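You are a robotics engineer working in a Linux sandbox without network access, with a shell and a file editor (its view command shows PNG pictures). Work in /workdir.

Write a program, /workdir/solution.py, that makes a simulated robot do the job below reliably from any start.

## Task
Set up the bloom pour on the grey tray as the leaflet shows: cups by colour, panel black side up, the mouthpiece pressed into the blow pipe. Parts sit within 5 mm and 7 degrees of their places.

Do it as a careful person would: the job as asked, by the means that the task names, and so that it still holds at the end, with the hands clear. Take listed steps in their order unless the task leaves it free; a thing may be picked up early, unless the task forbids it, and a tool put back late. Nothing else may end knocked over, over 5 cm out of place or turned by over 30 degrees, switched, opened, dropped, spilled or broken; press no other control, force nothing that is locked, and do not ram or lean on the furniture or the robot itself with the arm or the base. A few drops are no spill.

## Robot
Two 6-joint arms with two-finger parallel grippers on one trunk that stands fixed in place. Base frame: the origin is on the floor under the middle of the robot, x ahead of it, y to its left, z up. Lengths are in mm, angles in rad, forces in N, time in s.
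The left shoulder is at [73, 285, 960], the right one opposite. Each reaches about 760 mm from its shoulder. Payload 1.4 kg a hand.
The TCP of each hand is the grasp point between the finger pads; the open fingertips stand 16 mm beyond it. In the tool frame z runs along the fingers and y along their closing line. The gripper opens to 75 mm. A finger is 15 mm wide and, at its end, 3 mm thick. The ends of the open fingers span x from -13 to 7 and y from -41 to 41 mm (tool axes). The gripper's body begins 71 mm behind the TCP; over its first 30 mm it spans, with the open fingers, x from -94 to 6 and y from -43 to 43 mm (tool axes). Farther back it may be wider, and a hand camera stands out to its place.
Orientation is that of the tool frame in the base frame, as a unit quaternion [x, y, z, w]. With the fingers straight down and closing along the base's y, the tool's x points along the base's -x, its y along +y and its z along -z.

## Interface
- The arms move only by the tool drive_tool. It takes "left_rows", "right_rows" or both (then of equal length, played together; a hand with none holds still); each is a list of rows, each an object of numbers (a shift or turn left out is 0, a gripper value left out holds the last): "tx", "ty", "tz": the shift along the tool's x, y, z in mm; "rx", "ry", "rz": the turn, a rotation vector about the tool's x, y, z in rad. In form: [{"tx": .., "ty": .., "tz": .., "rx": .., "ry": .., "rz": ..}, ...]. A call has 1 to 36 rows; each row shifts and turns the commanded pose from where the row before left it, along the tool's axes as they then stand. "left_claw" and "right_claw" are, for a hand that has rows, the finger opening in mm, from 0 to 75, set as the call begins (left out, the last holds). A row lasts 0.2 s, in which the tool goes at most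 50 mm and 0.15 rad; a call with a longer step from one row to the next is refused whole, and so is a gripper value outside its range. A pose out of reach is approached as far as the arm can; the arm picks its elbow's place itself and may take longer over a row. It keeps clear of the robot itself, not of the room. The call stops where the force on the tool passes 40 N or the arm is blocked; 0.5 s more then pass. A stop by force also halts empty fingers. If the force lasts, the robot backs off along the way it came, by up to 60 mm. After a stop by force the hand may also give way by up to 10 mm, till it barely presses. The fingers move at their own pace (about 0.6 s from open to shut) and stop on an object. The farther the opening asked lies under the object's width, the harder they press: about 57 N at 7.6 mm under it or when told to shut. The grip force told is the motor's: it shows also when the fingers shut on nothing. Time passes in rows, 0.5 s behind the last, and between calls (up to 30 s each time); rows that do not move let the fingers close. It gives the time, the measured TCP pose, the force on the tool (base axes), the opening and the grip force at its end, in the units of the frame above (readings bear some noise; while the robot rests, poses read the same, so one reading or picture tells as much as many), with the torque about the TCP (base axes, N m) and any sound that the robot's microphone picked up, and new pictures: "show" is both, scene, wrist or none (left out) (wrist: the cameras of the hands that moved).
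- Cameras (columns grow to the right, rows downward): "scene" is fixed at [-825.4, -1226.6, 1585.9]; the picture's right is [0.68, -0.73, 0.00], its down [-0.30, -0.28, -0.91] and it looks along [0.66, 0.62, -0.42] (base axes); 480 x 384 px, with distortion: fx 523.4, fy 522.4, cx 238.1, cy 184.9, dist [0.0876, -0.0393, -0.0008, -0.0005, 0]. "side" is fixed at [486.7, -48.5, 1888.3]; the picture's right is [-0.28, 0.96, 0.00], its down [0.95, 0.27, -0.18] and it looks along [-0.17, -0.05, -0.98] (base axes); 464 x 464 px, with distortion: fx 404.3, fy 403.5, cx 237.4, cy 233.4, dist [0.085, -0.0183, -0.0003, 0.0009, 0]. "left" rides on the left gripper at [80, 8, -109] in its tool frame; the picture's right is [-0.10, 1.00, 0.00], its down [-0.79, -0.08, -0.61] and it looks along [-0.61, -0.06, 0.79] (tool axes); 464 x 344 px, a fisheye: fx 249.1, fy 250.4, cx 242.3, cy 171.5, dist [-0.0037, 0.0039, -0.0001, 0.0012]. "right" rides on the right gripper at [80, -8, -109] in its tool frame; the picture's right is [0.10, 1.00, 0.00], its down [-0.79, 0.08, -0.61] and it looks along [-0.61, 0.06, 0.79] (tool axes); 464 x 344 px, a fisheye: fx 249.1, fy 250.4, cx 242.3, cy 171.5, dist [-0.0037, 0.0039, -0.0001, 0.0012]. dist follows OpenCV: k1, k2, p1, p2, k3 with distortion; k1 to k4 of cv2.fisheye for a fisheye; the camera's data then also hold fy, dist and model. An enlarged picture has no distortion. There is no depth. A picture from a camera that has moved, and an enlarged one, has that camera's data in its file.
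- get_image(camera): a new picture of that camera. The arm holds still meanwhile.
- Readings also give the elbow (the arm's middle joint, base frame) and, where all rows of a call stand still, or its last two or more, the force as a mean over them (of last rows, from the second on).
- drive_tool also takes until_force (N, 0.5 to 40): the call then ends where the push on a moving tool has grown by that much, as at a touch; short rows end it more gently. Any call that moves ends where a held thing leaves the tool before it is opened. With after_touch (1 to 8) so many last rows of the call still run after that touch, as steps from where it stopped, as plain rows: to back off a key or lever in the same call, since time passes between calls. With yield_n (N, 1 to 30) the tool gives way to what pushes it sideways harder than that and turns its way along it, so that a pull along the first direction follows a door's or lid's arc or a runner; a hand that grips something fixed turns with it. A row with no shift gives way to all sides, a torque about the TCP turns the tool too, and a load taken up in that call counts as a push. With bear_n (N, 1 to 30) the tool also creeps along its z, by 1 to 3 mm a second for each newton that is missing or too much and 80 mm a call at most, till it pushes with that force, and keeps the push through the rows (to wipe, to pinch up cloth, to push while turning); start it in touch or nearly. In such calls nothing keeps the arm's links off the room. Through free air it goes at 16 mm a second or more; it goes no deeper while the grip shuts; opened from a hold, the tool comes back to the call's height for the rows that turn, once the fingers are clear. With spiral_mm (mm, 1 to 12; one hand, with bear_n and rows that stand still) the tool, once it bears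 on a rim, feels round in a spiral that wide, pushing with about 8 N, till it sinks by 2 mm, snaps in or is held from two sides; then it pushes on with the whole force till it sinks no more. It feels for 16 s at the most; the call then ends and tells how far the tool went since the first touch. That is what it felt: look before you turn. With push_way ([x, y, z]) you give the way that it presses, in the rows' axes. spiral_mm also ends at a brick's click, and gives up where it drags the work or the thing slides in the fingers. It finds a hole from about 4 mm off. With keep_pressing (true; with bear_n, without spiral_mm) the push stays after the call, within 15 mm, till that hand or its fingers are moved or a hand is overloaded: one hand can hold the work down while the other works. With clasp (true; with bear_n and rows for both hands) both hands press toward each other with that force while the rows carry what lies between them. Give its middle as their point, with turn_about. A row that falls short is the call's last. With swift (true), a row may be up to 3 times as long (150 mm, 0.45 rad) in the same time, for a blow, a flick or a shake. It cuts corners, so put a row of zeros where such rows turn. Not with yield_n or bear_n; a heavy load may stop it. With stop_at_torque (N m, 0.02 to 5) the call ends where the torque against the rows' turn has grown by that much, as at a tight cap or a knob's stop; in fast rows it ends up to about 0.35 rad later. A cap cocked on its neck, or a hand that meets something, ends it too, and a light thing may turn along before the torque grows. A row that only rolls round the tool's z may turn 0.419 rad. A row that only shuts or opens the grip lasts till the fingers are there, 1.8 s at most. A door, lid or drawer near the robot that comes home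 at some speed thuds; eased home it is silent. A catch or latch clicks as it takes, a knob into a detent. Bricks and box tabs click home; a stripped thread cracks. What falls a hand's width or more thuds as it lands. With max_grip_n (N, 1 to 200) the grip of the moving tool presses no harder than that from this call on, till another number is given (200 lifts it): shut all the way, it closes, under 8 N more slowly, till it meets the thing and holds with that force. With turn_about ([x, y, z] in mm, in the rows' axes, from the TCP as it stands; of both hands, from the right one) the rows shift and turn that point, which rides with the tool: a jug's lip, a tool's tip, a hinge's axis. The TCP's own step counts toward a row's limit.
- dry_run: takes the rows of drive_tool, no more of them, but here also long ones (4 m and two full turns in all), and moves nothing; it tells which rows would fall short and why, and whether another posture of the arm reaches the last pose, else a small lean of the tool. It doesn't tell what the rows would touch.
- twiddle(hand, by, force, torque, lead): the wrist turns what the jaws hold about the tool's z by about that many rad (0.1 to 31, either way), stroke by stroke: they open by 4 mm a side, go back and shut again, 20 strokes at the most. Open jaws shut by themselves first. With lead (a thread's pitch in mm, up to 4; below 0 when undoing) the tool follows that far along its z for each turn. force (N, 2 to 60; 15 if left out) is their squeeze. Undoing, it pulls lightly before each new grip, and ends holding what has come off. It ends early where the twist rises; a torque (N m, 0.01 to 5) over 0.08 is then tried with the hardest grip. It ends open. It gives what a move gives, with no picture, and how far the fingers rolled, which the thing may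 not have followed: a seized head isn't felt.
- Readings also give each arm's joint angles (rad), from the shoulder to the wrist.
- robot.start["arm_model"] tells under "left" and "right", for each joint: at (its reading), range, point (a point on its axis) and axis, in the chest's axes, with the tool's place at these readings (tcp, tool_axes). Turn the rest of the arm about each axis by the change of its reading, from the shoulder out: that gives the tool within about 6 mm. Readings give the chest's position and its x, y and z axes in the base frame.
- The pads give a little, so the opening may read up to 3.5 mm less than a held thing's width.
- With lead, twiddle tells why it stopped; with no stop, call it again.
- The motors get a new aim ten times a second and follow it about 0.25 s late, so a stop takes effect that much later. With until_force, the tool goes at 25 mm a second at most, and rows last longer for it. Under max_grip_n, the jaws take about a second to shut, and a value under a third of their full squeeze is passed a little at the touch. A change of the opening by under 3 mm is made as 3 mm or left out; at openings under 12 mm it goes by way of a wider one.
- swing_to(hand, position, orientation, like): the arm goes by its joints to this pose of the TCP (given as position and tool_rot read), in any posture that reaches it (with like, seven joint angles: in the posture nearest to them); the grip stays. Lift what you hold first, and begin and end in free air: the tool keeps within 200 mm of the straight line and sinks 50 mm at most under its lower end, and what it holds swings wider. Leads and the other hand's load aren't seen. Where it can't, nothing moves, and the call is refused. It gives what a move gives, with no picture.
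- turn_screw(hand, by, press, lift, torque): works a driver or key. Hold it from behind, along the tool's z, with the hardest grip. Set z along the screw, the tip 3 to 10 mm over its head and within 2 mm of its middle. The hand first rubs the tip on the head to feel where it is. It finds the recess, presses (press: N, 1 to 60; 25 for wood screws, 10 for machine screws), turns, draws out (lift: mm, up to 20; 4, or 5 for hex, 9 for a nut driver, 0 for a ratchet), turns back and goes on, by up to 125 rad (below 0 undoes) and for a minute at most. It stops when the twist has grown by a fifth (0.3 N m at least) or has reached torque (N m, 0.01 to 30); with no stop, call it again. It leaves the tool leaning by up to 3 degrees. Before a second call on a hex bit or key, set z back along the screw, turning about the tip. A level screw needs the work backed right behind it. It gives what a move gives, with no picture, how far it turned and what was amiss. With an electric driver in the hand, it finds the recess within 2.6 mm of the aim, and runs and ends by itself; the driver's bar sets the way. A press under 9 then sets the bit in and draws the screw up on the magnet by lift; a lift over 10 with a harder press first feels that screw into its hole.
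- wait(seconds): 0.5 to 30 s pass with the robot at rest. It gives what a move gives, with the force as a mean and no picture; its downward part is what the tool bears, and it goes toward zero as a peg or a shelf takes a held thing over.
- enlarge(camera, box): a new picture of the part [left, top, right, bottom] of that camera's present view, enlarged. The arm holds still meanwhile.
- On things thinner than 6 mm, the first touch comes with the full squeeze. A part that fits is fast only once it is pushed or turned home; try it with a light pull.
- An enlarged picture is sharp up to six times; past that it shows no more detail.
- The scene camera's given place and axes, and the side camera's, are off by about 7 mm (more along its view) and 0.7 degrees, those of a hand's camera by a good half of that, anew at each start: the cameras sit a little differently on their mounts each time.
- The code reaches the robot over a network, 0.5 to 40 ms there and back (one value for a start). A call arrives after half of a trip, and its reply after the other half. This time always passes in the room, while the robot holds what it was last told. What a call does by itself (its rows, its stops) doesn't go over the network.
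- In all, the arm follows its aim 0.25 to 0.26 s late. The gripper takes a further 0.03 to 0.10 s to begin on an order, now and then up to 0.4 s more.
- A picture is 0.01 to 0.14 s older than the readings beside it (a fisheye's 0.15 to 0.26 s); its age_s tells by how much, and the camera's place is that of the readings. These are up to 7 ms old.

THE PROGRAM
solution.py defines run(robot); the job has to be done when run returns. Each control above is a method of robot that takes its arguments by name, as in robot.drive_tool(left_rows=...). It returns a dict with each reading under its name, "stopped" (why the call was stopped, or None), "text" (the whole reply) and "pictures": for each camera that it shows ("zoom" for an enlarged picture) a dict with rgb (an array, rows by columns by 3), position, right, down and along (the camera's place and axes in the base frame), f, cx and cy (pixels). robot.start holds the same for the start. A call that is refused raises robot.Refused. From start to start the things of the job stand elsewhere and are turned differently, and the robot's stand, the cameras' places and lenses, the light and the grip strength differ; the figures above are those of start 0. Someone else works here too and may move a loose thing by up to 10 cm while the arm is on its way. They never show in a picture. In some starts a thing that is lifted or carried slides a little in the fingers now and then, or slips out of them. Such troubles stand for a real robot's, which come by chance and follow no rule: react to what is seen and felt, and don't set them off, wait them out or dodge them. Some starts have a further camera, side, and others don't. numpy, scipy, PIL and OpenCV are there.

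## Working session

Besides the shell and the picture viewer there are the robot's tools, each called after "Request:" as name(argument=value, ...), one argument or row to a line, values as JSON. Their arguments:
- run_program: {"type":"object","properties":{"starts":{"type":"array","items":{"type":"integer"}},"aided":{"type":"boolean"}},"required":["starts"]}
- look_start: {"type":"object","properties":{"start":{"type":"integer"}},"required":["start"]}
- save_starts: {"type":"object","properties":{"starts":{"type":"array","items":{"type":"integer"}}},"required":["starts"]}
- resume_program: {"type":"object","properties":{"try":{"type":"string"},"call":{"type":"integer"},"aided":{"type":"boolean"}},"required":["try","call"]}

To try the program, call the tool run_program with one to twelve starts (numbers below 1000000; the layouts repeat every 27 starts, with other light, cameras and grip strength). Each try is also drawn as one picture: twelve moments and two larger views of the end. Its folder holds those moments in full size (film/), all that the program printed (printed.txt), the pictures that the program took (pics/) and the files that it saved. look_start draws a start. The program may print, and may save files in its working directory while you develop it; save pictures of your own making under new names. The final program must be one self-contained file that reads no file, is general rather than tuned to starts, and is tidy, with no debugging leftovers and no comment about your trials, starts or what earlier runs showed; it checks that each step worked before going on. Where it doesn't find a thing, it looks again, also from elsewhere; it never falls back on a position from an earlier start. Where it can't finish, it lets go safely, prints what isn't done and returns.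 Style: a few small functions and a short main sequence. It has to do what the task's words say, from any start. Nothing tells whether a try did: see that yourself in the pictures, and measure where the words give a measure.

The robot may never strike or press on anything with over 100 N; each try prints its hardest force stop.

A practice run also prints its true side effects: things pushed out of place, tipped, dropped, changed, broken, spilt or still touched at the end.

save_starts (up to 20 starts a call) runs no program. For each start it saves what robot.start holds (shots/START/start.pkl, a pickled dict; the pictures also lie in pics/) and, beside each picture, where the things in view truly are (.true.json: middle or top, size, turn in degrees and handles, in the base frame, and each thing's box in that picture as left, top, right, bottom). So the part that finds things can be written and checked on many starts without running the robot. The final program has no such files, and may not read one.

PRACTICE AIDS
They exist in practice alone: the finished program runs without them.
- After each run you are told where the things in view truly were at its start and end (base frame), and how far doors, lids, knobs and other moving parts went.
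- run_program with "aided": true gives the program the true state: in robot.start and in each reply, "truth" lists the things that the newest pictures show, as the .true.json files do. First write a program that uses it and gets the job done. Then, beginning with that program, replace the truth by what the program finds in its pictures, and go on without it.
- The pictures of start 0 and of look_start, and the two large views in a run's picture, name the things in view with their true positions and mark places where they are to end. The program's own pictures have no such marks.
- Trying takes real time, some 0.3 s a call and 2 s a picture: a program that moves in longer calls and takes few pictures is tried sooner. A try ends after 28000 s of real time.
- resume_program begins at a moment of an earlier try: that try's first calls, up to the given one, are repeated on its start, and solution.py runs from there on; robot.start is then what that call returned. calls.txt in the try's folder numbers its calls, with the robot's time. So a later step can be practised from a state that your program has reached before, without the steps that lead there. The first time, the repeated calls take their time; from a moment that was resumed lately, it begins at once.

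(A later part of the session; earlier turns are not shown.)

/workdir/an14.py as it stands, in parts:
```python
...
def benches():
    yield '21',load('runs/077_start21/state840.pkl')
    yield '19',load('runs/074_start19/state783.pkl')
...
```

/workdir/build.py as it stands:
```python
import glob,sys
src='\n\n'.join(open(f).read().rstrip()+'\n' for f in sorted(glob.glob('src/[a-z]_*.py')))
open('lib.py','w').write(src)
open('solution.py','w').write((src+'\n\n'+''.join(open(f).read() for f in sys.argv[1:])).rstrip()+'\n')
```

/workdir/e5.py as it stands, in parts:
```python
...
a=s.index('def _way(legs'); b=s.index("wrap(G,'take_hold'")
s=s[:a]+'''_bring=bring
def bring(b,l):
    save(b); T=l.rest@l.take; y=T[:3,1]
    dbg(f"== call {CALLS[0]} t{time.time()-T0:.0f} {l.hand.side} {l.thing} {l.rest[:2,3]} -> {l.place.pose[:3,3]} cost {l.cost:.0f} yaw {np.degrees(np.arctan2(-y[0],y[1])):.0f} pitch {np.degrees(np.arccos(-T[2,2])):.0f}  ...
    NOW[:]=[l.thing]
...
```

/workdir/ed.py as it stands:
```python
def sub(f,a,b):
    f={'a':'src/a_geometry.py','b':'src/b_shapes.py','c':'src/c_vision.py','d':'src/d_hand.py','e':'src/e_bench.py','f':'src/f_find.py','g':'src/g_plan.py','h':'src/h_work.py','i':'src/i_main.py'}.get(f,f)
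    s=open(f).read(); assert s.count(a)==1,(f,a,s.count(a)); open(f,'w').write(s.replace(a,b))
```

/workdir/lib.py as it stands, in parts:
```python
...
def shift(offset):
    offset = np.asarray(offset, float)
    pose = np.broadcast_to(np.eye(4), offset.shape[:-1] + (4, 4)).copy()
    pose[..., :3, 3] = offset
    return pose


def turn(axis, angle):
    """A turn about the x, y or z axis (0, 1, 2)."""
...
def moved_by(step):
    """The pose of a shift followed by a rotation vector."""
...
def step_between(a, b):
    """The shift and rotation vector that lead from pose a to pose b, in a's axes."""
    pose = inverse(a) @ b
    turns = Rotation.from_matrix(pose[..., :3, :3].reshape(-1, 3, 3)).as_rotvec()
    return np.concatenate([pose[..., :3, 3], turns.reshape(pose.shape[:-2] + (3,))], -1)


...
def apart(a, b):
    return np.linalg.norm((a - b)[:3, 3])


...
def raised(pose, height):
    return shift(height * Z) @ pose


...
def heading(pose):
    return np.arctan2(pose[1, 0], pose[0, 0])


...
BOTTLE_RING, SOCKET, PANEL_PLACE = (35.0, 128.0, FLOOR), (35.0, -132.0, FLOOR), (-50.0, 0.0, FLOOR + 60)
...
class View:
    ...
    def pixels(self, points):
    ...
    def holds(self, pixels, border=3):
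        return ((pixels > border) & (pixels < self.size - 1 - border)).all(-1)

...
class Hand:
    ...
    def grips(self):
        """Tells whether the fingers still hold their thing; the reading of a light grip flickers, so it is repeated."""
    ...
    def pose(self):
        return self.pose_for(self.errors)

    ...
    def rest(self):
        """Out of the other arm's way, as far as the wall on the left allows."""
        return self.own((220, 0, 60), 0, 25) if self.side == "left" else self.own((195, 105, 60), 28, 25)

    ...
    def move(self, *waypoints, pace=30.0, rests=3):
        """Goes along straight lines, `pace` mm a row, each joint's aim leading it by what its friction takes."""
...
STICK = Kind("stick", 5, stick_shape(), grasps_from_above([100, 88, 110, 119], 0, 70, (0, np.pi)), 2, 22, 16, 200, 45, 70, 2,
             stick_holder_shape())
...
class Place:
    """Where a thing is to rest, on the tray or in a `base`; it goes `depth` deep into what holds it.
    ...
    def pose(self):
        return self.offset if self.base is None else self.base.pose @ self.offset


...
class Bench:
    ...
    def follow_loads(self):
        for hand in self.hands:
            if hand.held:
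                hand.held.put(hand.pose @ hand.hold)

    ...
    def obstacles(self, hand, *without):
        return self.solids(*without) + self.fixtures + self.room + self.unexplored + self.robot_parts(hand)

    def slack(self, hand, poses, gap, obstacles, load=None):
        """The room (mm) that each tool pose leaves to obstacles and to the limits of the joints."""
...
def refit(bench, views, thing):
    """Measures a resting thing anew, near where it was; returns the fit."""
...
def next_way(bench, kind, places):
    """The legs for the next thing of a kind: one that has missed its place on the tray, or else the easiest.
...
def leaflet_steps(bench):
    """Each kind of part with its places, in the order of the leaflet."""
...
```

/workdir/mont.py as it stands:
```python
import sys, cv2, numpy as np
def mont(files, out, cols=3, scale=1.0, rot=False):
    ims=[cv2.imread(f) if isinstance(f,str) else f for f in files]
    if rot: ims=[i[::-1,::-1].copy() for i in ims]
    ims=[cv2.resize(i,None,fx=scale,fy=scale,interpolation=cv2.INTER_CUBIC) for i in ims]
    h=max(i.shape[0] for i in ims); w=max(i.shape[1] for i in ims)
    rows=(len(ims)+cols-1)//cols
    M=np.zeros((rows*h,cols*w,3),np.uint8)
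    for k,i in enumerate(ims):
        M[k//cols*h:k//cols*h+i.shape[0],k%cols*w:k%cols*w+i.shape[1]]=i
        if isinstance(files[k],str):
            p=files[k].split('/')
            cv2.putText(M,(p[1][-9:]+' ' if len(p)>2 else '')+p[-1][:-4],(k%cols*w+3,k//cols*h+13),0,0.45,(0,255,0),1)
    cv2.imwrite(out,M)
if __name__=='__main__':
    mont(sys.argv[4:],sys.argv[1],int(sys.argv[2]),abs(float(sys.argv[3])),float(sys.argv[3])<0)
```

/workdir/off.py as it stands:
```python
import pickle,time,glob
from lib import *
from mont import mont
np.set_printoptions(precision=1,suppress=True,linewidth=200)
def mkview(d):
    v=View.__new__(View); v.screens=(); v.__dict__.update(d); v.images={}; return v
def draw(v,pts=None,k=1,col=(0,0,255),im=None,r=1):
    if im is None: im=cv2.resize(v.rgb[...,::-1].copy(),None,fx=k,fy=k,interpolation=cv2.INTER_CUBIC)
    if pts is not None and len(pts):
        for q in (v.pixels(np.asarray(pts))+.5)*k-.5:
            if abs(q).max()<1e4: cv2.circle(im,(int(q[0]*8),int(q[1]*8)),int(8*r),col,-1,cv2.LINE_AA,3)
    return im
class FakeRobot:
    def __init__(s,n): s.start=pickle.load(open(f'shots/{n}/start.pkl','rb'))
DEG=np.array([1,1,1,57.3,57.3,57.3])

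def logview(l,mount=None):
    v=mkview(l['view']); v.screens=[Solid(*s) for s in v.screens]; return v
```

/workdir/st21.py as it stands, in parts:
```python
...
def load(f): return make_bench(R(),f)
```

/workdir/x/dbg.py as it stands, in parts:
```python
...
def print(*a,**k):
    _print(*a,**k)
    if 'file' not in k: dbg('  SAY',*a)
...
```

```bash
cd /workdir; cat src/f_find.py; cat src/i_main.py
```

```text
# ---------------------------------------------------------------- looking, and finding the tray and the parts

def find_tray(bench, hand):
    """Finds the tray under the hand, and so gives the arm's model its first correction."""
    for position, yaw in (((220, -200, 40), -20), ((280, -260, 50), -40), ((200, -120, 50), 0)):
        hand.move(hand.own(position, yaw, 0))
        if not hand.find_fingers():
            continue
        view, offsets, guesses = hand.picture(), grid_offsets(140, 180, 5), []
        for turned in turn(2, np.radians(np.arange(-12, 13, 3))):
            scores = match_scores(view, placed(bench.marks.outline(view.pose[:3, 3])[::4], turned), 3, offsets)
            guesses.append((scores.max(), shift(offsets[scores.argmax()]) @ turned))
        pose = max(guesses, key=lambda guess: guess[0])[1]
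        for _ in range(2):
            fit = Fit([view], bench.marks, pose, doubt(20, 5), (), WIDE)
            pose = fit.pose
        if fit.seen > 150 and fit.share > 0.55:
            weight, camera = np.linalg.inv(doubt(3, 1)), inverse(pose) @ view.pose
            for k in range(4):
                hand.learn(weight, weight @ step_between(np.eye(4), hand.camera @ inverse(camera)), doubt(8 / 2 ** k, 3 / 2 ** k))
            hand.calibrate([view], bench.marks, (), FIT_NOISE)
            return
    raise Trouble("the tray was not found")


def glance(bench, hand, points=None):
    """The hand's picture, or its part round some points, with all that the robot itself screens."""
    view = hand.picture(points)
    view.screens += [solid.at(inverse(view.pose)) for solid in bench.robot_parts(hand)]
    return view


def look(bench, hand, points=np.zeros((0, 3))):
    """A picture, and an enlargement of the points if it shows them.

    The arm's model is corrected by the tray's marks and, where few of them show, by the things that stand about.
    """
    views = [glance(bench, hand)]
    if len(shown := points[views[0].holds(views[0].pixels(points), -10)]) > 1:
        views.append(glance(bench, hand, shown))
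    bench.follow_loads()
    fit = hand.calibrate(views, bench.marks, bench.solids(), FIT_NOISE)
    if not fit.good or fit.seen < 180:
        bench.follow_loads()
        standing = [thing for thing in bench.things if thing.kind in (CUP, POT, BOTTLE) and thing.steady]
        hand.calibrate(views[:1], together(standing), bench.solids(*standing) + bench.fixtures, doubt(0.8, 0.15))
    for view in views:
        view.pose = hand.camera
    bench.follow_loads()
    return views


def together(things):
    shape = Shape()
    for thing in things:
        shape.add(thing.shape, thing.pose)
    return shape


SIGHT = np.array([-0.34, 0.0, 0.94])


def go_to_see(bench, hand, points, distance, earlier=(), *without):
    """Takes the hand to where it sees the points and the tray well, away from the places of earlier views."""
    middle = np.mean(points, 0)
    turns = np.array([pointing(yaw, pitch) for yaw in ALL_ROUND for pitch in np.radians((-30, -15, 0, 15, 30, 45))])
    poses = np.vstack([shift(middle) @ turns @ shift(-share * distance * SIGHT - hand.mount[:3, 3]) for share in (0.85, 1, 1.2)])
    poses = poses[bench.slack(hand, poses, hand.gap, bench.obstacles(hand)) > 10]
    marks, solids, costs = bench.marks.outline(900 * Z)[::12, POINT], bench.solids(*without) + bench.robot_parts(hand), []
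    for pose in poses:
        hand.lens.pose = pose @ hand.mount
        eye = hand.lens.pose[:3, 3]
        shown, tray = (np.mean(hand.lens.shows(each, 10) & ~hidden(each, eye, solids, 0)) for each in (points, marks))
        sameness = sum(np.exp(-np.linalg.norm(eye - view.pose[:3, 3]) / 90) for view in earlier)
        effort = np.linalg.norm(step_between(hand.pose, pose) * np.repeat((1, 150), 3)) / 1500
        slant = 1 - unit(eye - middle)[2]
        costs.append(2 * sameness + effort + 2 * slant + np.linalg.norm(eye - middle) / distance - 2 * min(0.4, tray) - 3 * shown)
    for pose in poses[np.argsort(costs)[:5]]:
        try:
            bench.travel(hand, pose)
        except NoWay:
            continue
        return
    raise NoWay(f"the {hand.side} arm finds no place to look from")


def look_over(bench, hand, spot, half, earlier, *without):
    """A picture of a square of the board."""
    go_to_see(bench, hand, patch(spot, half), 220 + half, earlier, *without)
    return look(bench, hand)[0]


def patch(middle, half):
    return grid_offsets(half, half, half / 2) + (*middle[:2], 20)


def explore(bench, hand):
    """Calibrates the arm over the tray, and returns views of its side of the board."""
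    find_tray(bench, hand)
    views = []
    for x, y in ((0, 0), (0, 60), (-60, 290), (60, 290), (-60, 310), (80, 310)):
        views.append(look_over(bench, hand, (x, y * hand.sign), 105, views))
    bench.park(hand)
    return views


TILE = 45


def within_sight(views, point):
    return [view for view in views if np.linalg.norm(view.pose[:3, 3] - point) < 520]


def likely_poses(views, shape, tiles, yaws, others):
    """For each tile and yaw the pose where the shape matches the views best; the best come first."""
    offsets, guesses = grid_offsets(TILE // 2 - 1, TILE // 2 - 1, 3), []
    for tile, yaw in itertools.product(tiles, yaws):
        pose, scores = shift(tile) @ turn(2, yaw), np.zeros(len(offsets))
        for view in within_sight(views, tile):
            edges = visible_edges(view, shape, pose, others)
            sparse = edges[::len(edges) // 60 + 1]
            if len(edges):
                scores += match_scores(view, placed(sparse, pose), 2, offsets) * len(edges) / len(sparse)
        guesses.append((-scores.max(), shift(offsets[scores.argmax()]) @ pose))
    return [pose for _, pose in sorted(guesses, key=lambda guess: guess[0])]


STANDING, PROPPED = doubt((5, 5, 0.5), (0.3, 0.3, 15)), doubt((3, 3, 2.5), (3.5, 3.5, 1))


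def search(bench, views, kind, shape, tiles, count, *lost):
    """The poses of up to `count` standing things of a shape, apart from the known ones; a lost one may stand on something."""
    others, tried, found = bench.solids(*lost), [np.full(3, np.inf)], []
    taken = [thing.pose[:3, 3] for thing in bench.things if thing not in lost]
    yaws = np.arange(0, np.pi, np.pi / 5) if kind in (PANEL, STICK) else [0]
    leniency = 0.16 if lost and kind is POT else 0
    for pose in likely_poses(views, shape, tiles, yaws, others):
        if len(tried) <= 2 * count + 6 and np.linalg.norm(np.array(tried) - pose[:3, 3], axis=1).min() > 9:
            tried.append(pose[:3, 3])
            near = within_sight(views, pose[:3, 3])
            fits = [Fit(near, shape, Fit(near, shape, pose, STANDING, others).pose, STANDING, others)]
            if lost and not kind.holder:
                fits.append(Fit(near, shape, best_fit(near, shape, raised(pose, 5), PROPPED, others).pose, PROPPED, others))
            for fit, pose, trust in zip(fits, (upright(fits[0].pose), fits[-1].pose), (1, 0.8)):
                match = pose_scores(near, shape, fit.pose, np.zeros((1, 6)), others, 0.5)[0]
                if fit.seen > 60 and fit.share > 0.55 - leniency and match > (0.28 - leniency) * fit.expected:
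                    found.append((match * fit.share * trust, pose))
    poses = []
    for _, pose in sorted(found, key=lambda each: -each[0]):
        if len(poses) < count and all(np.linalg.norm(pose[:3, 3] - spot) > 22 for spot in taken):
            poses.append(pose)
            taken.append(pose[:3, 3])
    return poses


LID_COLOURS = {"yellow": (0.9, 0.9, 0.2), "pink": (0.85, 0.2, 0.45), "purple": (0.4, 0.25, 0.75),
               "white": (1, 1, 1), "black": (0.2, 0.2, 0.2)}


def lid_colour(bench, views, cup):
    """The colour of the lid's middle against its white rim, from the views that glint least."""
    ratios = []
    for view in within_sight(views, cup.pose[:3, 3]):
        circles = [carry(cup.pose, radius * spokes(24) + 50 * Z) for radius in (15.5, 22)]
        shown = view.shows(circles[1]) & ~hidden(circles[1], view.pose[:3, 3], bench.solids(cup), 1)
        if shown.mean() > 0.6:
            middle, rim = (np.median(view.colours(view.pixels(circle[shown])), 0) for circle in circles)
            ratios.append(middle / rim)
    return np.percentile(ratios, 25, axis=0) if ratios else np.full(3, 0.6)


def with_slot_found(views, pose, others):
    """The pose of a cup, turned to where the views from above show its slot."""
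    steps = np.outer(np.radians(sorted(range(-90, 90, 3), key=abs)), np.r_[0, 0, 0, Z])
    steep = [view for view in views if unit(view.pose[:3, 3] - carry(pose, [50 * Z])[0])[2] > 0.3]
    return pose @ moved_by(steps[pose_scores(steep, slot_shape(), pose, steps, others, 0.8).argmax()])


def name_cups(bench, views):
    cups = bench.all(CUP)
    colours = np.array([lid_colour(bench, views, cup) for cup in cups])
    for k, paint in zip(*linear_sum_assignment(((colours[:, None] - list(LID_COLOURS.values())) ** 2).sum(2))):
        cup = cups[k]
        cup.paint = list(LID_COLOURS)[paint]
        cup.shape = cup_shape(cup.paint, slot=True)
        cup.put(with_slot_found(within_sight(views, cup.pose[:3, 3]), cup.pose, bench.solids(cup)))


def reconcile(bench, views):
    """Lets the views and the things found in them correct each other."""
    landmarks = together(bench.things).add(bench.marks)
    for view in views:
        if (fit := Fit([view], landmarks, np.eye(4), doubt(2, 0.4), bench.holders)).good:
            view.pose = inverse(fit.pose) @ view.pose
    for thing in bench.things:
        near = within_sight(views, thing.pose[:3, 3])
        if thing.kind is STICK:
            follow_holder(bench, near, thing)
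        elif (fit := Fit(near, thing.shape, thing.pose, doubt((2, 2, 0.2), (0.2, 0.2, 4)), bench.solids(thing))).good:
            thing.put(upright(fit.pose))


def find_things(bench, views, tiles):
    """Adds the things that are still missing, as far as the views show them; tells whether all are there."""
    for kind in KINDS * 2:
        if (missing := kind.count - len(bench.all(kind))):
            for pose in search(bench, views, kind, kind.sought, tiles + kind.level * Z, missing):
                bench.add(Thing(kind, pose))
            reconcile(bench, views)
    return all(len(bench.all(kind)) == kind.count for kind in KINDS)


def survey(bench):
    """Finds the tray and every part, with more views of the board for as long as a part is missing."""
    views = [view for hand in bench.hands for view in explore(bench, hand)]
    tiles = grid_offsets(4 * TILE, 10 * TILE, TILE)
    beside_tray = tiles[np.abs(tiles[:, 1]) > 150]
    for y in (380, 230, 300, 80, None):
        if find_things(bench, views, beside_tray if y == 380 else tiles):
            name_cups(bench, views)
            bench.unexplored = []
            return
        for hand in bench.hands if y else ():
            for x in (-100, 100):
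                views.append(look_over(bench, hand, (x, y * hand.sign), 70, views))
            bench.park(hand)
    raise Trouble("not found: " + ", ".join(kind.name for kind in KINDS if len(bench.all(kind)) < kind.count))


# ---------------------------------------------------------------- keeping track of the parts

def outline_points(thing):
    return carry(thing.pose, thing.kind.skin)


def follow_holder(bench, views, stick):
    """A stick's own outline tells little of its turn, but the holder that it stands in does."""
    foot = carry(stick.pose, [15 * Z])
    others = [solid for solid in bench.solids() if solid.distance(foot)[0] > 0 or solid in stick.solids]
    fit = best_fit(views, STICK.holder, upright(stick.pose), doubt((2.5, 2.5, 1), (0.3, 0.3, 6)), others)
    if fit.good:
        stick.put(upright(fit.pose))


def refit(bench, views, thing):
    """Measures a resting thing anew, near where it was; returns the fit."""
    others, wobble = bench.solids(thing) + bench.fixtures, max(thing.kind.wobble, 0.4 * np.degrees(lean(thing.pose)))
    if thing.kind is STICK and not (thing.place and thing.place.base):
        follow_holder(bench, views, thing)
    spread = doubt((2.5, 2.5, 1), (wobble, wobble, 0.7 if thing.kind is STICK else 5))
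    fit = best_fit(views, thing.shape, thing.pose, spread, others)
    if fit.good and thing.kind is CUP and not (thing.steady and thing.place):
        turned = with_slot_found(views, fit.pose, others)
        fit = Fit(views, thing.shape, turned, doubt(1, (0.2, 0.2, 4)), others)
    if fit.good:
        thing.put(fit.pose)
        thing.steady = True
    return fit


def measure_hold(bench, views, hand):
    """Measures how the thing sits in the fingers.

    It can slide along the pads and swing about their line, which shows only as long as its foot is in the picture.
    """
    thing = hand.held
    squeeze = np.diag([1, 0.95 if thing.kind is POT else 1, 1, 1])
    shape = Shape().add(thing.shape, squeeze @ hand.hold)
    free = 1 if hand.sees(hand.hold[:3, 3]) else 0.1
    spread = doubt(3, 1.2) if thing.kind is PANEL else doubt((1.5 * free, 0.6, 1.5 * free), (0.8, 2.5 * free, 1))
    fit = best_fit(views, shape, hand.pose, spread, bench.solids(thing) + bench.fixtures)
    if fit.good:
        hand.hold = inverse(hand.pose) @ fit.pose @ hand.hold
        thing.put(hand.pose @ hand.hold)
    return fit


def fit_in_place(bench, views, thing):
    spread = doubt(1.5, (thing.kind.wobble, thing.kind.wobble, 0.5))
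    return best_fit(views, thing.shape, thing.pose, spread, bench.solids(thing) + bench.fixtures)


def is_gone(bench, views, thing):
    return fit_in_place(bench, views, thing).refuted


def gone_things(bench, hand, view, things, more_looks):
    """Which of the things are no longer where they stood; the hand goes to look at those that the view does not show."""
    views = [view]
    while True:
        fits = {thing: fit_in_place(bench, views[-1:], thing) for thing in things}
        gone, things = [thing for thing in things if fits[thing].refuted], [thing for thing in things if not fits[thing].good]
        if gone or not things or len(views) > more_looks:
            return gone
        try:
            go_to_see(bench, hand, np.vstack([outline_points(thing) for thing in things]), 300, views, *things)
        except NoWay:
            return []
        views += look(bench, hand)


def sightings(bench, views, thing, within):
    """The pose, if any, where the views show the thing standing, up to so far (mm) from where it was."""
    tiles = grid_offsets(4 * TILE, 10 * TILE, TILE)
    tiles[:, 2] = np.where(over_tray(tiles), PANEL_PLACE[2] if thing.kind is PANEL else FLOOR, thing.kind.level)
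    near = tiles[np.linalg.norm((tiles - thing.pose[:3, 3])[:, :2], axis=1) < within]
    return search(bench, views, thing.kind, cup_shape(thing.paint) if thing.paint else thing.kind.sought, near, 1, thing)


def found_at(bench, views, thing, pose, sighted=False):
    last = thing.pose
    thing.put(pose)
    if refit(bench, views, thing).good or sighted:
        thing.place = thing.place if pose is last else None
        return True
    thing.put(last)
    return False


def relocate(bench, thing, *hints):
    """Looks for a thing that was not seen where it should be: there and around first, then all over the board."""
    spot, views, thing.steady = thing.pose[:3, 3] * (1, 1, 0), [], False
    bench.unexplored = [Solid(box(spot - (130, 130, 0), spot + (130, 130, thing.kind.level + np.ptp(thing.kind.corners[:, 2]))))]
    hands = sorted(bench.hands, key=lambda hand: -hand.sign * spot[1])
    looks = [(hands[0], spot)] * 3 + [(hand, (x, y * hand.sign)) for hand in hands for y in (300, 60) for x in (-70, 70)]
    for count, (hand, at) in enumerate(looks):
        bench.park(bench.other(hand))
        views.append(look_over(bench, hand, at, 100, views, thing))
        within = 170 if count < 3 else 1000
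        if (any(found_at(bench, views, thing, pose) for pose in hints or [thing.pose])
                or count and any(found_at(bench, views, thing, pose, True) for pose in sightings(bench, views, thing, within))
                or count == 2 and thing.place and not is_gone(bench, views, thing)):
            bench.unexplored = []
            return
    raise Lost(f"the {thing} was not found again")
# ---------------------------------------------------------------- the job

def leaflet_steps(bench):
    """Each kind of part with its places, in the order of the leaflet."""
    pipe, = bench.all(PIPE)
    return [(CUP, [Place(shift(at), 15, paint=paint) for paint, at in RINGS.items()]),
            (BOTTLE, [Place(shift(BOTTLE_RING), 16.5, 0.7)]),
            (POT, [Place(shift(at), 10) for at in DISCS]),
            (PANEL, [Place(shift(PANEL_PLACE), 0, 0.75, leeway=turn(2, np.radians([-2.5, 2.5])))]),
            (STICK, [slot_of(cup) for cup in bench.all(CUP)]),
            (PIPE, [Place(shift(SOCKET), 40, 0.8)]),
            (MOUTHPIECE, [Place(shift(128 * Z), 18, 0.6, pipe, snaps=True, limits=(9, 9))])]


def inspect(bench):
    """Looks over the tray from both sides, and finds anew what is not where it was put."""
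    views = []
    for hand in bench.hands:
        views += [look_over(bench, hand, (x, 50 * hand.sign), 90, views) for x in (-50, 80)]
        bench.park(hand)
    refit(bench, views, *bench.all(PANEL))
    for thing in [thing for thing in bench.things if is_gone(bench, views, thing)]:
        relocate(bench, thing)


def not_done(bench):
    """The kinds of parts that do not yet fill their places."""
    if bench.unexplored and not bench.all(PIPE):
        return KINDS
    return [kind for kind, places in leaflet_steps(bench) if empty(bench, kind, places)]


def give_up(bench):
    """Sets down what a hand still holds, as far as that goes, and takes both hands away."""
    for hand in bench.hands:
        with contextlib.suppress(Trouble, Lost, hand.robot.Refused):
            if hand.held:
                hand.move(raised(hand.pose, -outline_points(hand.held)[:, 2].min()), pace=4)
                hand.held = None
                hand.grip(75)
            bench.park(hand)


def run(robot):
    bench = Bench([Hand(robot, side) for side in ("left", "right")])
    try:
        for hand in reversed(bench.hands):
            hand.move(hand.rest, rests=0)
        survey(bench)
        for _ in range(3):
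            for kind, places in leaflet_steps(bench):
                fill(bench, kind, places)
            inspect(bench)
            if not not_done(bench):
                print("The bloom pour is set up.")
                return
    except (Trouble, Lost, robot.Refused) as trouble:
        print("Giving up:", trouble)
        give_up(bench)
    print("Not done:", ", ".join(kind.name for kind in not_done(bench)))
```

```bash
cd /workdir; cat an14.py; echo ------; cat an15.py; echo -----; cat mc.py; echo ----; cat st21.py; cat mk.sh
```

```text
from st21 import *
import lib
from mc import fresh
def postures(tools,on_tray,variants):
    ahead = turn(2, np.arctan2(tools[:, 1, 2], tools[:, 0, 2]))
    hinge = ahead @ shift((80 if on_tray else 42) * X)
    for tip, steeper in variants:
        rim = shift(tools[:, :3, 3]) @ ahead @ shift(-20 * X)
        entries = rim @ shift(-10 * Z) @ turn(1, np.radians(tip + steeper)) @ shift(37.5 * Z) @ inverse(rim) @ tools
        yield hinge @ turn(1, np.radians(tip)) @ inverse(hinge) @ tools, entries
def slacks(b,h,t,rest,variants,height):
    obs=b.obstacles(h,t); out=[]
    for tools,entries in postures(PANEL.tools,over_tray(rest[:3,3]),variants):
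        mid=entries@moved_by(step_between(entries,tools)/2)
        P=[rest@tools,raised(rest@tools,height),rest@mid]+[rest@entries@shift(-s*45*Z) for s in (1,.5,0)]
        s=np.full(len(tools),16.)
        for p in P:
            k=s>-2; s[k]=np.minimum(s[k],b.slack(h,p[k],75,obs))
        out.append(s)
    return np.array(out)
def benches():
    yield '21',load('runs/077_start21/state840.pkl')
    yield '19',load('runs/074_start19/state783.pkl')
if __name__=='__main__':
  V=[(tip,st) for tip in (12,15,18,21,24) for st in (4,11,18,25,32)]
  for name,b in benches():
    t=b.all(PANEL)[0]
    for h in b.hands:
        S=slacks(b,h,t,t.pose,V,35); print(name,h.side)
        for tip in (12,15,18,21,24):
            row=[]
            for v,s in zip(V,S):
                if v[0]==tip:
                    g=s.argmax(); T=t.pose@PANEL.tools[g]; row.append(f"{v}:{s[g]:3.0f} g{g} d{np.degrees(np.arctan2(T[1,2],T[0,2])):.0f}c{T[0,0]:+.0f}" if s[g]>0 else f'{v}: -')
            print('   ',' | '.join(row))
------
from an14 import *
VT=[(8,4),(12,10),(15,4),(15,11),(18,4),(18,10),(21,4),(21,11),(18,18),(21,18),(21,25)]
VL=[(8,4),(12,4),(12,10),(15,4),(15,11)]
for name,b in benches():
    t=b.all(PANEL)[0]; h=b.hands[1]; S=slacks(b,h,t,t.pose,VT,35); A=S.max(0); print(name)
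    for x,y in ((0,0),(20,0),(0,20),(20,20),(-10,20)):
        row=[]
        for yaw in (-0.9,-0.6,-0.3,0,0.3,0.6):
            L=np.max([slacks(b,h,t,shift(PANEL_PLACE)@shift((x,y,0))@turn(2,yaw+k*np.pi),VL,16) for k in (0,1)],0); B=L.max(0)
            m=np.minimum(A,B); g=(m+.01*(A+B)).argmax()
            row.append(f"{yaw}: {A[g]:.0f}/{B[g]:.0f} g{g} {VT[S[:,g].argmax()]}" if m[g]>0 else f'{yaw}: -')
        print('  ',x,y,' | '.join(row))
-----
from lay import *
import sys
from pl import desc
def fresh(n,seed):
    b=fake(n); rng=np.random.default_rng(seed+100*n)
    for h in b.hands: h.errors[ZEROS]=np.radians(rng.normal(0,(.4,.6,.6,1.5,1.6,2.2))); h.errors[PLACE]+=rng.normal(0,3,3); park(h)
    for t in b.things: b.homes[t.kind].append(t.pose)
    return b,rng
def sim(b,p,rng):
    h,t=p.hand,p.thing; k=t.kind; s=''
    if not any(b.route(h,h.pose,t.pose@p.come@shift(-k.back*Z),k.opening) for _ in range(3)): s+='!ROUTE1'
    T=p.place.pose@turn(2,heading(p.leave@inverse(p.grasp)))
    t.put(T@moved_by(rng.normal(0,(.6,.6,0,0,0,.012)))); t.place=p.place
    if not any(b.route(h,p.place.pose@p.go@shift(-k.back*Z),h.pose,k.release) for _ in range(3)): s+='!ROUTE3'
    return s
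def job(n,seed,only):
    b,rng=fresh(n,seed); t0=time.time(); out=[]
    for kind,places in leaflet_steps(b):
        if only and kind.name not in only:
            for p in places:
                t=[t for t in b.all(kind) if t.place is None and t.paint==p.paint][0]; t.put(p.pose); t.place=p
            continue
        s=[]
        def bring(b,leg): s.append((f'{leg.thing.pose[1,3]:.0f}>{leg.place.pose[1,3]:.0f}:' if kind is STICK else '')+desc(leg)+sim(b,leg,rng)); return True
        lib.bring=bring
        try: lib.fill(b,kind,places)
        except Trouble as e: s.append(f'NONE {e}')
        out.append(kind.name+' '+' '.join(s))
    print(n,seed,OFFS[n%27],f't{time.time()-t0:.0f}',' | '.join(out),flush=True)
import lib
if __name__=='__main__':
    for n in sys.argv[3:]:
        for seed in range(int(sys.argv[2])): job(int(n),seed,None if sys.argv[1]=='all' else sys.argv[1])
----
from off import *
from pl import desc
import lib,sys
exec(open('x/dbg.py').read().replace("open('dbg.txt','w')","open('/tmp/dbg.txt','w')"))
class R:
    Refused=Exception; start=None
def load(f): return make_bench(R(),f)
#!/bin/bash
# mk.sh STATE|None "steps"
cd /workdir
S=$1; [ "$S" != None ] && S="'/workdir/runs/$1'"
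sed -i "s#^STATE=.*#STATE=$S#; s#^STEPS=.*#STEPS=[$2]#" x/s2.py
python build.py x/dbg.py x/s2.py; date
```

```bash
cd /workdir; cp -r src bak/src_2345; python - <<'E'
from ed import sub
sub('h','''    hand.move(way_out @ shift(-thing.kind.back * Z), pace=12)
''','''    with contextlib.suppress(NoWay):
        hand.move(way_out @ shift(-thing.kind.back * Z), pace=12)
''')
sub('h','''            print(trouble)
        if not hand.grips():
            bench.follow_loads()
''','''            print(trouble)
        if not hand.held:
            return
        if not hand.grips():
            bench.follow_loads()
''')
sub('f','''    if refit(bench, views, thing).good or sighted:
''','''    if refit(bench, views, thing).good and (thing.kind is not STICK or apart(thing.pose, pose) < 7) or sighted:
''')
sub('e','''    for tip, steeper in ((8, 4), (12, 10), (15, 4), (15, 11), (18, 4), (18, 10), (21, 4), (21, 11)):
        short = 20 if on_tray and letting_go and tip > 15 else 0
''','''    slopes = [(8, 4), (12, 10), (15, 4), (15, 11), (18, 4), (18, 10), (21, 4), (21, 11)]
    for tip, steeper in slopes if on_tray else slopes + [(18, 18), (21, 18), (21, 25)]:
        slides = on_tray and tip > 15
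        short = 20 if slides and letting_go else 0
''')
sub('e','''entries, (tip + short) / 4
''','''entries, (tip + steeper / 2) / 4 + 10 * slides + short
''')
sub('g','''    passing = [rest @ entries @ shift(-share * kind.back * Z) for share in (1, 0.5, 0)]
''','''    passing = [rest @ entries @ shift(-share * kind.back * Z) for share in (1, 0.5, 0)]
    passing.append(rest @ entries @ moved_by(step_between(entries, tools) / 2))
''')
sub('g','''        return [Place(place.pose @ shift(x * X) @ turn(2, yaw)) for x in (0, 30) for yaw in (-0.3, 0.0, 0.4)]
''','''        spots = ((0, 0, 0), (25, 0, 0), (0, 20, 0), (-10, 20, 0))
        return [Place(place.pose @ shift(spot) @ turn(2, yaw)) for spot in spots for yaw in (-0.3, 0.0, 0.3)]
''')
E
python build.py; cat pl.py | head -30; cat > an16.py <<'E'
from st21 import *
import time
from an14 import benches
def info(b,leg):
    h,t=leg.hand,leg.thing; obs=b.obstacles(h,t)
    def sl(rest,tool,entry,height):
        mid=entry@moved_by(step_between(entry,tool)/2)
        return b.slack(h,np.array([rest@tool,raised(rest@tool,height),rest@mid]+[rest@entry@shift(-s*45*Z) for s in (0,.5,1)]),75,obs).round()
    ang=lambda T: round(np.degrees(np.arcsin(-T[2,2])))
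    T=leg.rest@leg.take; L=leg.place.pose@leg.leave
    return f"{h.side} g{leg.choice[1]} cost {leg.cost:.0f} take tip {ang(leg.take)}/{ang(leg.come)} d{np.degrees(np.arctan2(T[1,2],T[0,2])):.0f} {sl(leg.rest,leg.take,leg.come,35)} -> {(leg.place.pose[:2,3]-PANEL_PLACE[:2]).round()} yaw {heading(leg.place.pose):.1f} tip {ang(leg.leave)}/{ang(leg.go)} d{np.degrees(np.arctan2(L[1,2],L[0,2])):.0f} {sl(leg.place.pose,leg.leave,leg.go,16)}"
if __name__=='__main__':
  for name,b in benches():
    kind,places=leaflet_steps(b)[3]; t0=time.time()
    way=next_way(b,kind,places); print(name,f'{time.time()-t0:.0f}s')
    for leg in way: print('  ',info(b,leg))
E
python an16.py
```

```text
from lay import *
import sys
def desc(p):
    T=p.rest@p.take; pitch=np.degrees(np.arccos(-T[2,2])); y=T[:3,1] if p.thing.kind is not PANEL else np.cross(Z,T[:3,2])
    E=p.place.pose@p.leave; g=p.choice[1]
    return f"{p.hand.side[0]}{p.thing.paint[:2] if p.thing.paint else ''}[{p.starts[p.hand].costs[g]:.0f}+{p.ends[p.hand].costs[g]:.0f} y{np.degrees(np.arctan2(-y[0],y[1])):.0f} p{pitch:.0f}"+(f"/{np.degrees(np.arccos(-E[2,2])):.0f}" if p.thing.kind is PANEL else f" h{p.grasp[2,3]:.0f}{'s' if lean(p.leave@inverse(p.grasp))>.01 else ''}" if p.thing.kind is STICK else '')+"]"
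def sim(b,p):
    h,t=p.hand,p.thing; k=t.kind; s=''
    try: b.route(h,h.pose,t.pose@p.come@shift(-k.back*Z),k.opening)
    except Trouble: s+='!ROUTE1'
    t.put(upright(p.place.pose@p.leave@inverse(p.grasp)) if k is not PANEL else p.place.pose); t.place=p.place
    try: b.route(h,p.place.pose@p.go@shift(-k.back*Z),h.pose,k.release)
    except Trouble: s+='!ROUTE3'
    return s
def job(n,off=None,only=None):
    b=fake(n,off); t0=time.time(); print(n,off or OFFS[n]); b.stick_holders=[t.pose for t in b.all(STICK)]
    def steps():
        yield CUP,[Place(shift(RINGS[p]),15,paint=p) for p in PAINTS]
        yield BOTTLE,[Place(shift(BOTTLE_RING),17)]
        yield POT,[Place(shift(d),10) for d in DISCS]
        yield PANEL,[Place(shift(PANEL_PLACE))]
        yield STICK,[Place(shift(RINGS[p])@shift(2*Z)@turn(2,np.pi/2),48) for p in PAINTS]
        yield PIPE,[Place(shift(SOCKET),40)]
        yield MOUTHPIECE,[Place(shift(SOCKET)@shift(128*Z),18)]
    for kind,places in steps():
        s=[]; todo=list(places)
        if only and kind.name not in only:
            for p in places:
                t=[t for t in b.all(kind) if t.place is None and t.paint==p.paint][0]; t.put(p.pose); t.place=p
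            continue
21 7s
   right g239 cost 31 take tip 21/46 d98 [13. 16. 16. 15. 16. 15.] -> [-10.  20.] yaw 0.0 tip 15/26 d98 [12. 16.  5.  4.  7. 16.]
   left g41 cost 17 take tip 8/12 d-86 [12. 12. 14. 16. 14. 12.] -> [0. 0.] yaw 0.0 tip 8/12 d-86 [10. 13.  9.  8. 16. 13.]
19 8s
   right g231 cost 27 take tip 21/39 d110 [16. 16. 16. 11. 15. 11.] -> [-10.  20.] yaw 0.0 tip 15/26 d110 [ 9. 15.  7.  6.  8.  9.]
   left g41 cost 18 take tip 15/19 d-86 [16. 16. 16. 15. 16. 16.] -> [0. 0.] yaw 0.0 tip 8/12 d-86 [ 9.  9.  9.  8. 13. 14.]
```

```bash
cd /workdir; cat an13.py; grep -n "def bottle_shape" -A14 src/b_shapes.py; grep -n "def pipe_shape" -A22 src/b_shapes.py; sed -n 95,163p src/a_geometry.py; ls runs/077_start23/pics | tail -5
```

```text
from st21 import *
b=load('runs/077_start23/state386.pkl')
for t in b.all(CUP): t.put(shift(RINGS[t.paint]))
t=b.all(BOTTLE)[0]; h=b.hands[1]
print([(str(x),x.pose[:2,3].round()) for x in b.things if x.pose[1,3]<-280])
obs=b.obstacles(h,t)
for height,beyond,gap in ((42,0,56),(42,0,40),(42,10,40),(46,10,38),(66,0,28),(66,10,28),(68,12,26)):
    G=[(y,p) for p in range(-50,91,10) for y in range(0,360,5)]
    T=np.array([t.pose@shift(height*Z)@pointing(np.radians(y),np.radians(p))@shift(-beyond*Z) for y,p in G])
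    s=np.min([b.slack(h,P,gap,obs) for P in (T,raised(T,35),raised(T,17),T@shift(-20*Z),T@shift(-40*Z),T@shift(-60*Z))],0)
    print(height,beyond,gap,[(G[k],round(s[k],1)) for k in np.argsort(-s)[:6]])
182:def bottle_shape():
183-    shape = Shape().body(lathe((14, 0), (14, 52), (8, 59.5)), ANY)
184-    return shape.body(lathe((8, 59.5), (8, 72), (3, 84)), ANY)
185-
186-
187-def pot_shape():
188-    shape = Shape().body(lathe((47.2, 0.5), (47.2, 2)), LIGHT).body(lathe((42.3, 2), (42.3, 7), (39.6, 11)))
189-    shape.body(lathe((39.6, 11), (34.2, 45.6)), DARK).body(lathe((34.2, 45.6), (32.3, 53.5)), LIGHT)
190-    return shape.body(lathe((29.5, 53.5), (27.8, 60.3))).circle(28, 60, LIGHT, keep=far_side)
191-
192-
193-def panel_shape():
194-    return Shape().body(np.vstack([spokes(120) * (74.5, 109.5, 1) + z * Z for z in (1, 5)]), BLACK)
195-
196-
212:def pipe_shape():
213-    shape = Shape().body(lathe((5.5, 0), (10.2, 130)), ANY).body(lathe((11.5, 130), (11.5, 146)), ANY)
214-    return shape.circle(11.5, 146, LIGHT).circle(6.4, 143.5, LIGHT, True)
215-
216-
217-def mouthpiece_shape():
218-    return Shape().body(lathe((5.8, 0), (5.8, 86)), ANY).circle(5.8, 86, LIGHT).circle(4.2, 86, LIGHT, True)
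219-
220-
221-FINGER_HEIGHTS, FINGER_THICKNESS = (-60, -50, -11, 16), (24, 23.7, 7.4, 2.6)
222-CAMERA_BALLS = [(x, 0, -118, 12) for x in (0, 20, 40, 60)] + [(88, y, -118, 17) for y in (-8, 8)]
223-
224-
225-def finger_back(z):
226-    return -7 - 0.673 * (16 - z)
227-
228-
229-def gripper_shape(gap):
230-    """The gripper as its own camera sees it, in the tool's frame."""
231-    shape = Shape().body(box((-94, -45, -101), (8, 45, -55)))
232-    for sign in (-1, 1):
233-        def point(x, depth, z):
234-            return x, sign * (gap / 2 + 0.3 + depth), z


def raised(pose, height):
    return shift(height * Z) @ pose


def unit(v):
    return v / (np.linalg.norm(v, axis=-1, keepdims=True) + 1e-12)


def heading(pose):
    return np.arctan2(pose[1, 0], pose[0, 0])


def lean(pose):
    return np.arccos(np.clip(pose[2, 2], -1, 1))


def upright(pose):
    return shift(pose[:3, 3]) @ turn(2, heading(pose))


def pointing(yaw, pitch):
    """Fingers down, then pitched away from the hand's camera, then yawed."""
    return turn(2, yaw) @ turn(1, np.pi - np.asarray(pitch))


def link_frames(q, stretch=UNSTRETCHED):
    """Forearm, wrist link and tool in the arm's own frame; `stretch` lengthens the two long links."""
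    upper = turn(2, q[..., 0]) @ shift(SHOULDER * X) @ turn(1, q[..., 1])
    fore = upper @ shift((UPPER_ARM + stretch[..., :1]) * Z) @ turn(1, q[..., 2])
    wrist = fore @ shift(FOREARM + stretch[..., 1:] * Z) @ turn(1, q[..., 3])
    tool = wrist @ shift(WRIST * Z) @ turn(0, q[..., 4]) @ turn(2, q[..., 5]) @ shift(HAND)
    return fore, wrist, tool


def forward(q, stretch=UNSTRETCHED):
    return link_frames(q, stretch)[-1]


def backward(tool, stretch=UNSTRETCHED):
    """The joint angles for a tool pose in the arm's own frame; out of reach, the arm is straight."""
    centre = (tool @ shift(-np.array(HAND)))[..., :3, 3]
    swing = np.arctan2(centre[..., 1], centre[..., 0])
    flat = turn(2, -swing) @ tool
    pitch = np.arctan2(flat[..., 0, 2], flat[..., 2, 2]) % (2 * np.pi)
    side = -np.arcsin(np.clip(flat[..., 1, 2], -1, 1))
    out = np.hypot(centre[..., 0], centre[..., 1]) - SHOULDER - WRIST * np.sin(pitch)
    up = centre[..., 2] - WRIST * np.cos(pitch)
    upper, length = UPPER_ARM + stretch[0], FOREARM[2] + stretch[1]
    fore = np.hypot(FOREARM[0], length)
    bend = np.arccos(np.clip((out ** 2 + up ** 2 - upper ** 2 - fore ** 2) / (2 * upper * fore), -1, 1))
    shoulder = np.arctan2(out, up) - np.arctan2(fore * np.sin(bend), upper + fore * np.cos(bend))
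    elbow = bend + np.arctan2(-FOREARM[0], length)
    rest = turn(0, -side) @ turn(1, -pitch) @ flat
    roll = np.arctan2(rest[..., 1, 0], rest[..., 0, 0])
    return np.stack([swing, shoulder, elbow, pitch - shoulder - elbow, side, roll], -1)


def overreach(q):
    """How far (rad) the elbow is into the last part of its straightening, where the arm settles slowly."""
    return np.maximum(0, 0.72 - q[..., 2])


def joint_room(q):
    """How far (rad) the joints are from their limits and from a straight elbow."""
    return np.minimum(np.minimum(q - JOINT_LOW, JOINT_HIGH - q).min(-1), (q[..., 2] - 0.42) / 2)


463_zoom.png
480_left.json
480_left.png
481_zoom.json
481_zoom.png
```

```bash
cd /workdir; (nohup python mc.py panel 2 0 2 1 3 6 7 26 > /tmp/mc_panel.txt 2>&1 &); ls shots/23; cat sh2.py | head -20
```

```text
pics
start.pkl
from off import *
import sys
# overlays of the tray marks and logged things on logged views: RUN cols scale idx...
LOG=pickle.load(open(sys.argv[1]+'/log.pkl','rb'))[0]
marks=tray_shape()[0]; K={k.name:k for k in (CUP,BOTTLE,POT,PANEL,STICK,PIPE,MOUTHPIECE)}
k=float(sys.argv[3]); ims=[]
for i in [int(a) for a in sys.argv[4:]]:
    l=LOG[i]; v=logview(l); kk=k*464/v.rgb.shape[1]
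    th=[]
    for n,p,pose in l['things']:
        t=Thing(K[n],pose)
        if p: t.shape=cup_shape(p,True)
        th.append(t)
    sol=[s for t in th for s in t.solids]
    im=draw(v,visible_edges(v,marks,np.eye(4),sol)[:,POINT],kk,(0,0,255),r=0.7)
    for t in th:
        e=visible_edges(v,t.shape,t.pose,[s for o in th if o is not t for s in o.solids])
        draw(v,carry(t.pose,e[:,POINT]),kk,(0,255,0),im,0.7)
    im=im[::-1,::-1].copy(); cv2.putText(im,f"{i} {l['tag'][:40]}",(3,14),0,0.5,(0,255,255),1); ims.append(im)
mont(ims,'v/a.png',int(sys.argv[2]),1)
```

```bash
cd /workdir; ls shots/23/pics; ls runs/077_start23/film; python - <<'E'
import cv2,numpy as np,glob
fs=sorted(glob.glob('shots/23/pics/*.png')); print(fs)
ims=[cv2.resize(cv2.imread(f),(700,540)) for f in fs]
while len(ims)%2: ims.append(ims[0]*0)
cv2.imwrite('v/a.png',np.vstack([np.hstack(ims[i:i+2]) for i in range(0,len(ims),2)]))
E
cat /tmp/mc_panel.txt
```

```text
000_left.json
000_left.png
000_left.true.json
000_right.json
000_right.png
000_right.true.json
000_scene.json
000_scene.png
000_scene.true.json
000_side.json
000_side.png
000_side.true.json
00_0s.png
01_27s.png
02_48s.png
03_100s.png
04_130s.png
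05_161s.png
06_191s.png
07_239s.png
08_303s.png
09_379s.png
10_445s.png
11_536s.png
['shots/23/pics/000_left.png', 'shots/23/pics/000_right.png', 'shots/23/pics/000_scene.png', 'shots/23/pics/000_side.png']
0 0 (0, 0) t8 panel r[20+13 y96 p69/82]
0 1 (0, 0) t8 panel r[16+16 y100 p69/75]
```

View /workdir/v/a.png

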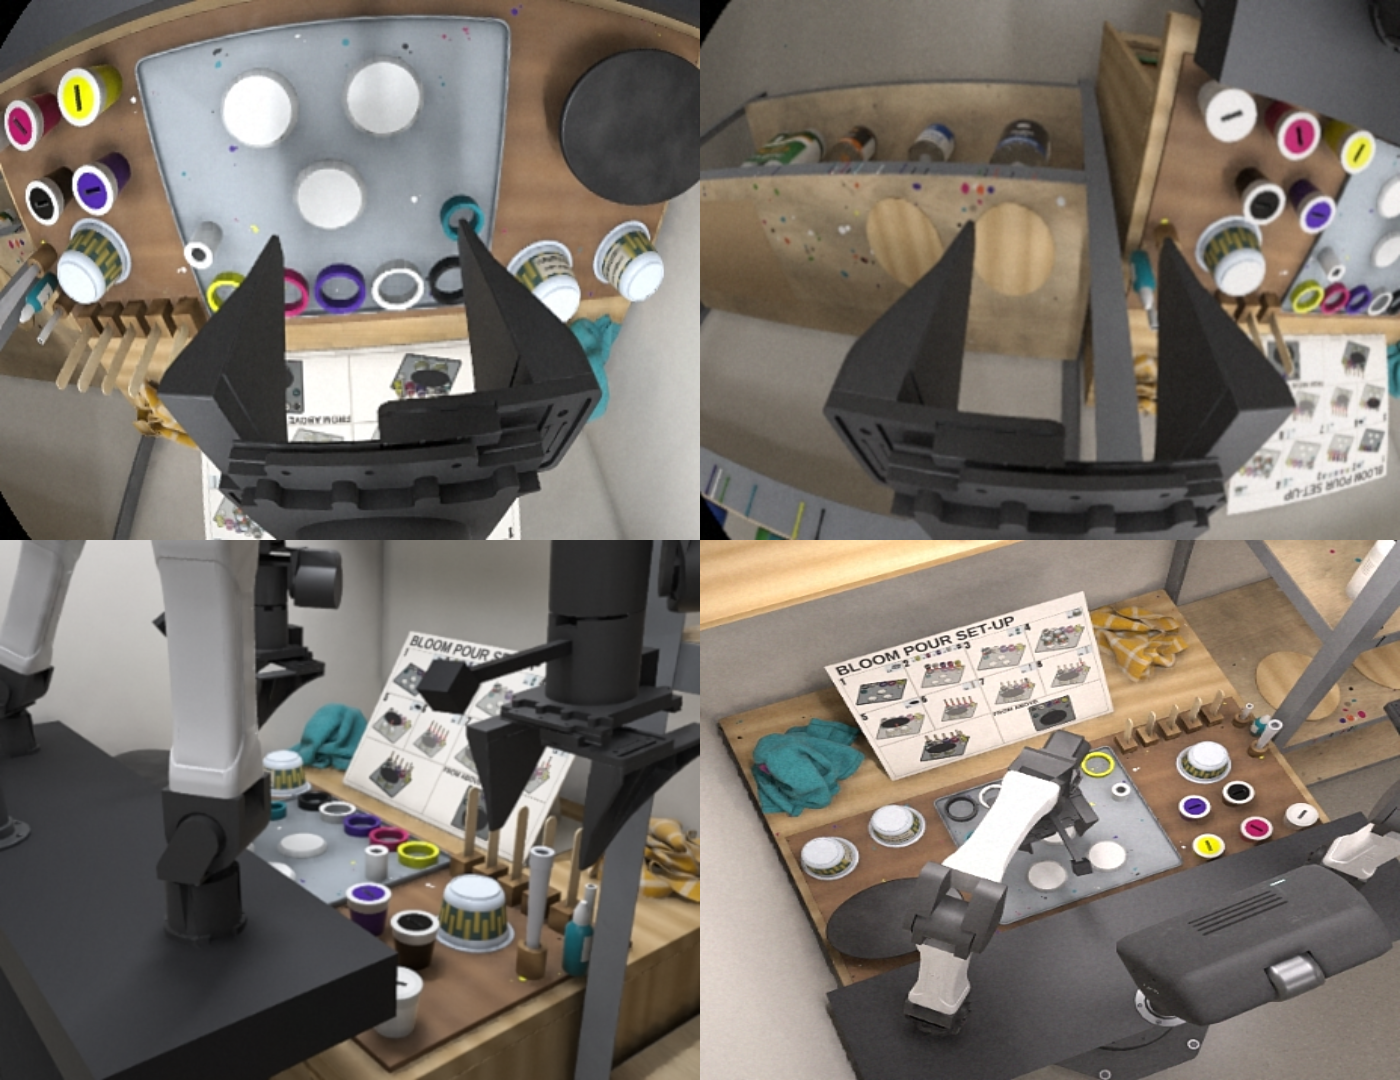

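```bash
cd /workdir; cat > an17.py <<'E'
from off import *
import sys
LOG=pickle.load(open('runs/077_start23/log.pkl','rb'))[0]
ims=[]
pts=np.array([(x,y,z) for x in (50,100) for y in (-451,) for z in range(0,300,4)],float)
for i,l in enumerate(LOG):
    v=logview(l)
    if v.rgb.shape[1]!=464 or v.pose[1,3]>-150: continue
    if v.holds(v.pixels(pts)).mean()<.3: continue
    print(i,l['tag'][:30],v.pose[:3,3].round())
    im=draw(v,pts,1.5,(0,0,255),r=0.7)
    cv2.putText(im,f"{i}",(3,14),0,0.5,(0,255,255),1); ims.append(im)
mont(ims[:6],'v/a.png',2,1)
E
python an17.py; cat /tmp/mc_panel.txt
```

```text
14 glance<look_over<explore<surve [-153. -364.  323.]
16 glance<approach<bring<bring [-219. -203.  205.]
18 glance<look_over<relocate<relo [-157. -203.  291.]
21 glance<gone_things<approach<br [-145. -486.  248.]
31 glance<approach<bring<bring [-191. -223.  217.]
34 glance<approach<bring<bring [-191. -221.  215.]
46 glance<look_over<relocate<relo [ -98. -480.  282.]
68 glance<approach<bring<bring [-219. -387.  204.]
70 glance<look_over<relocate<relo [-159. -381.  292.]
71 glance<approach<bring<bring [-218. -386.  198.]
73 glance<look_over<relocate<relo [-158. -382.  289.]
74 glance<approach<bring<bring [-194. -388.  218.]
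76 glance<gone_things<approach<br [  35. -342.  284.]
77 glance<approach<bring<bring [-193. -386.  218.]
0 0 (0, 0) t8 panel r[20+13 y96 p69/82]
0 1 (0, 0) t8 panel r[16+16 y100 p69/75]
2 0 (0, 50) t9 panel r[17+10 y86 p69/75]
```

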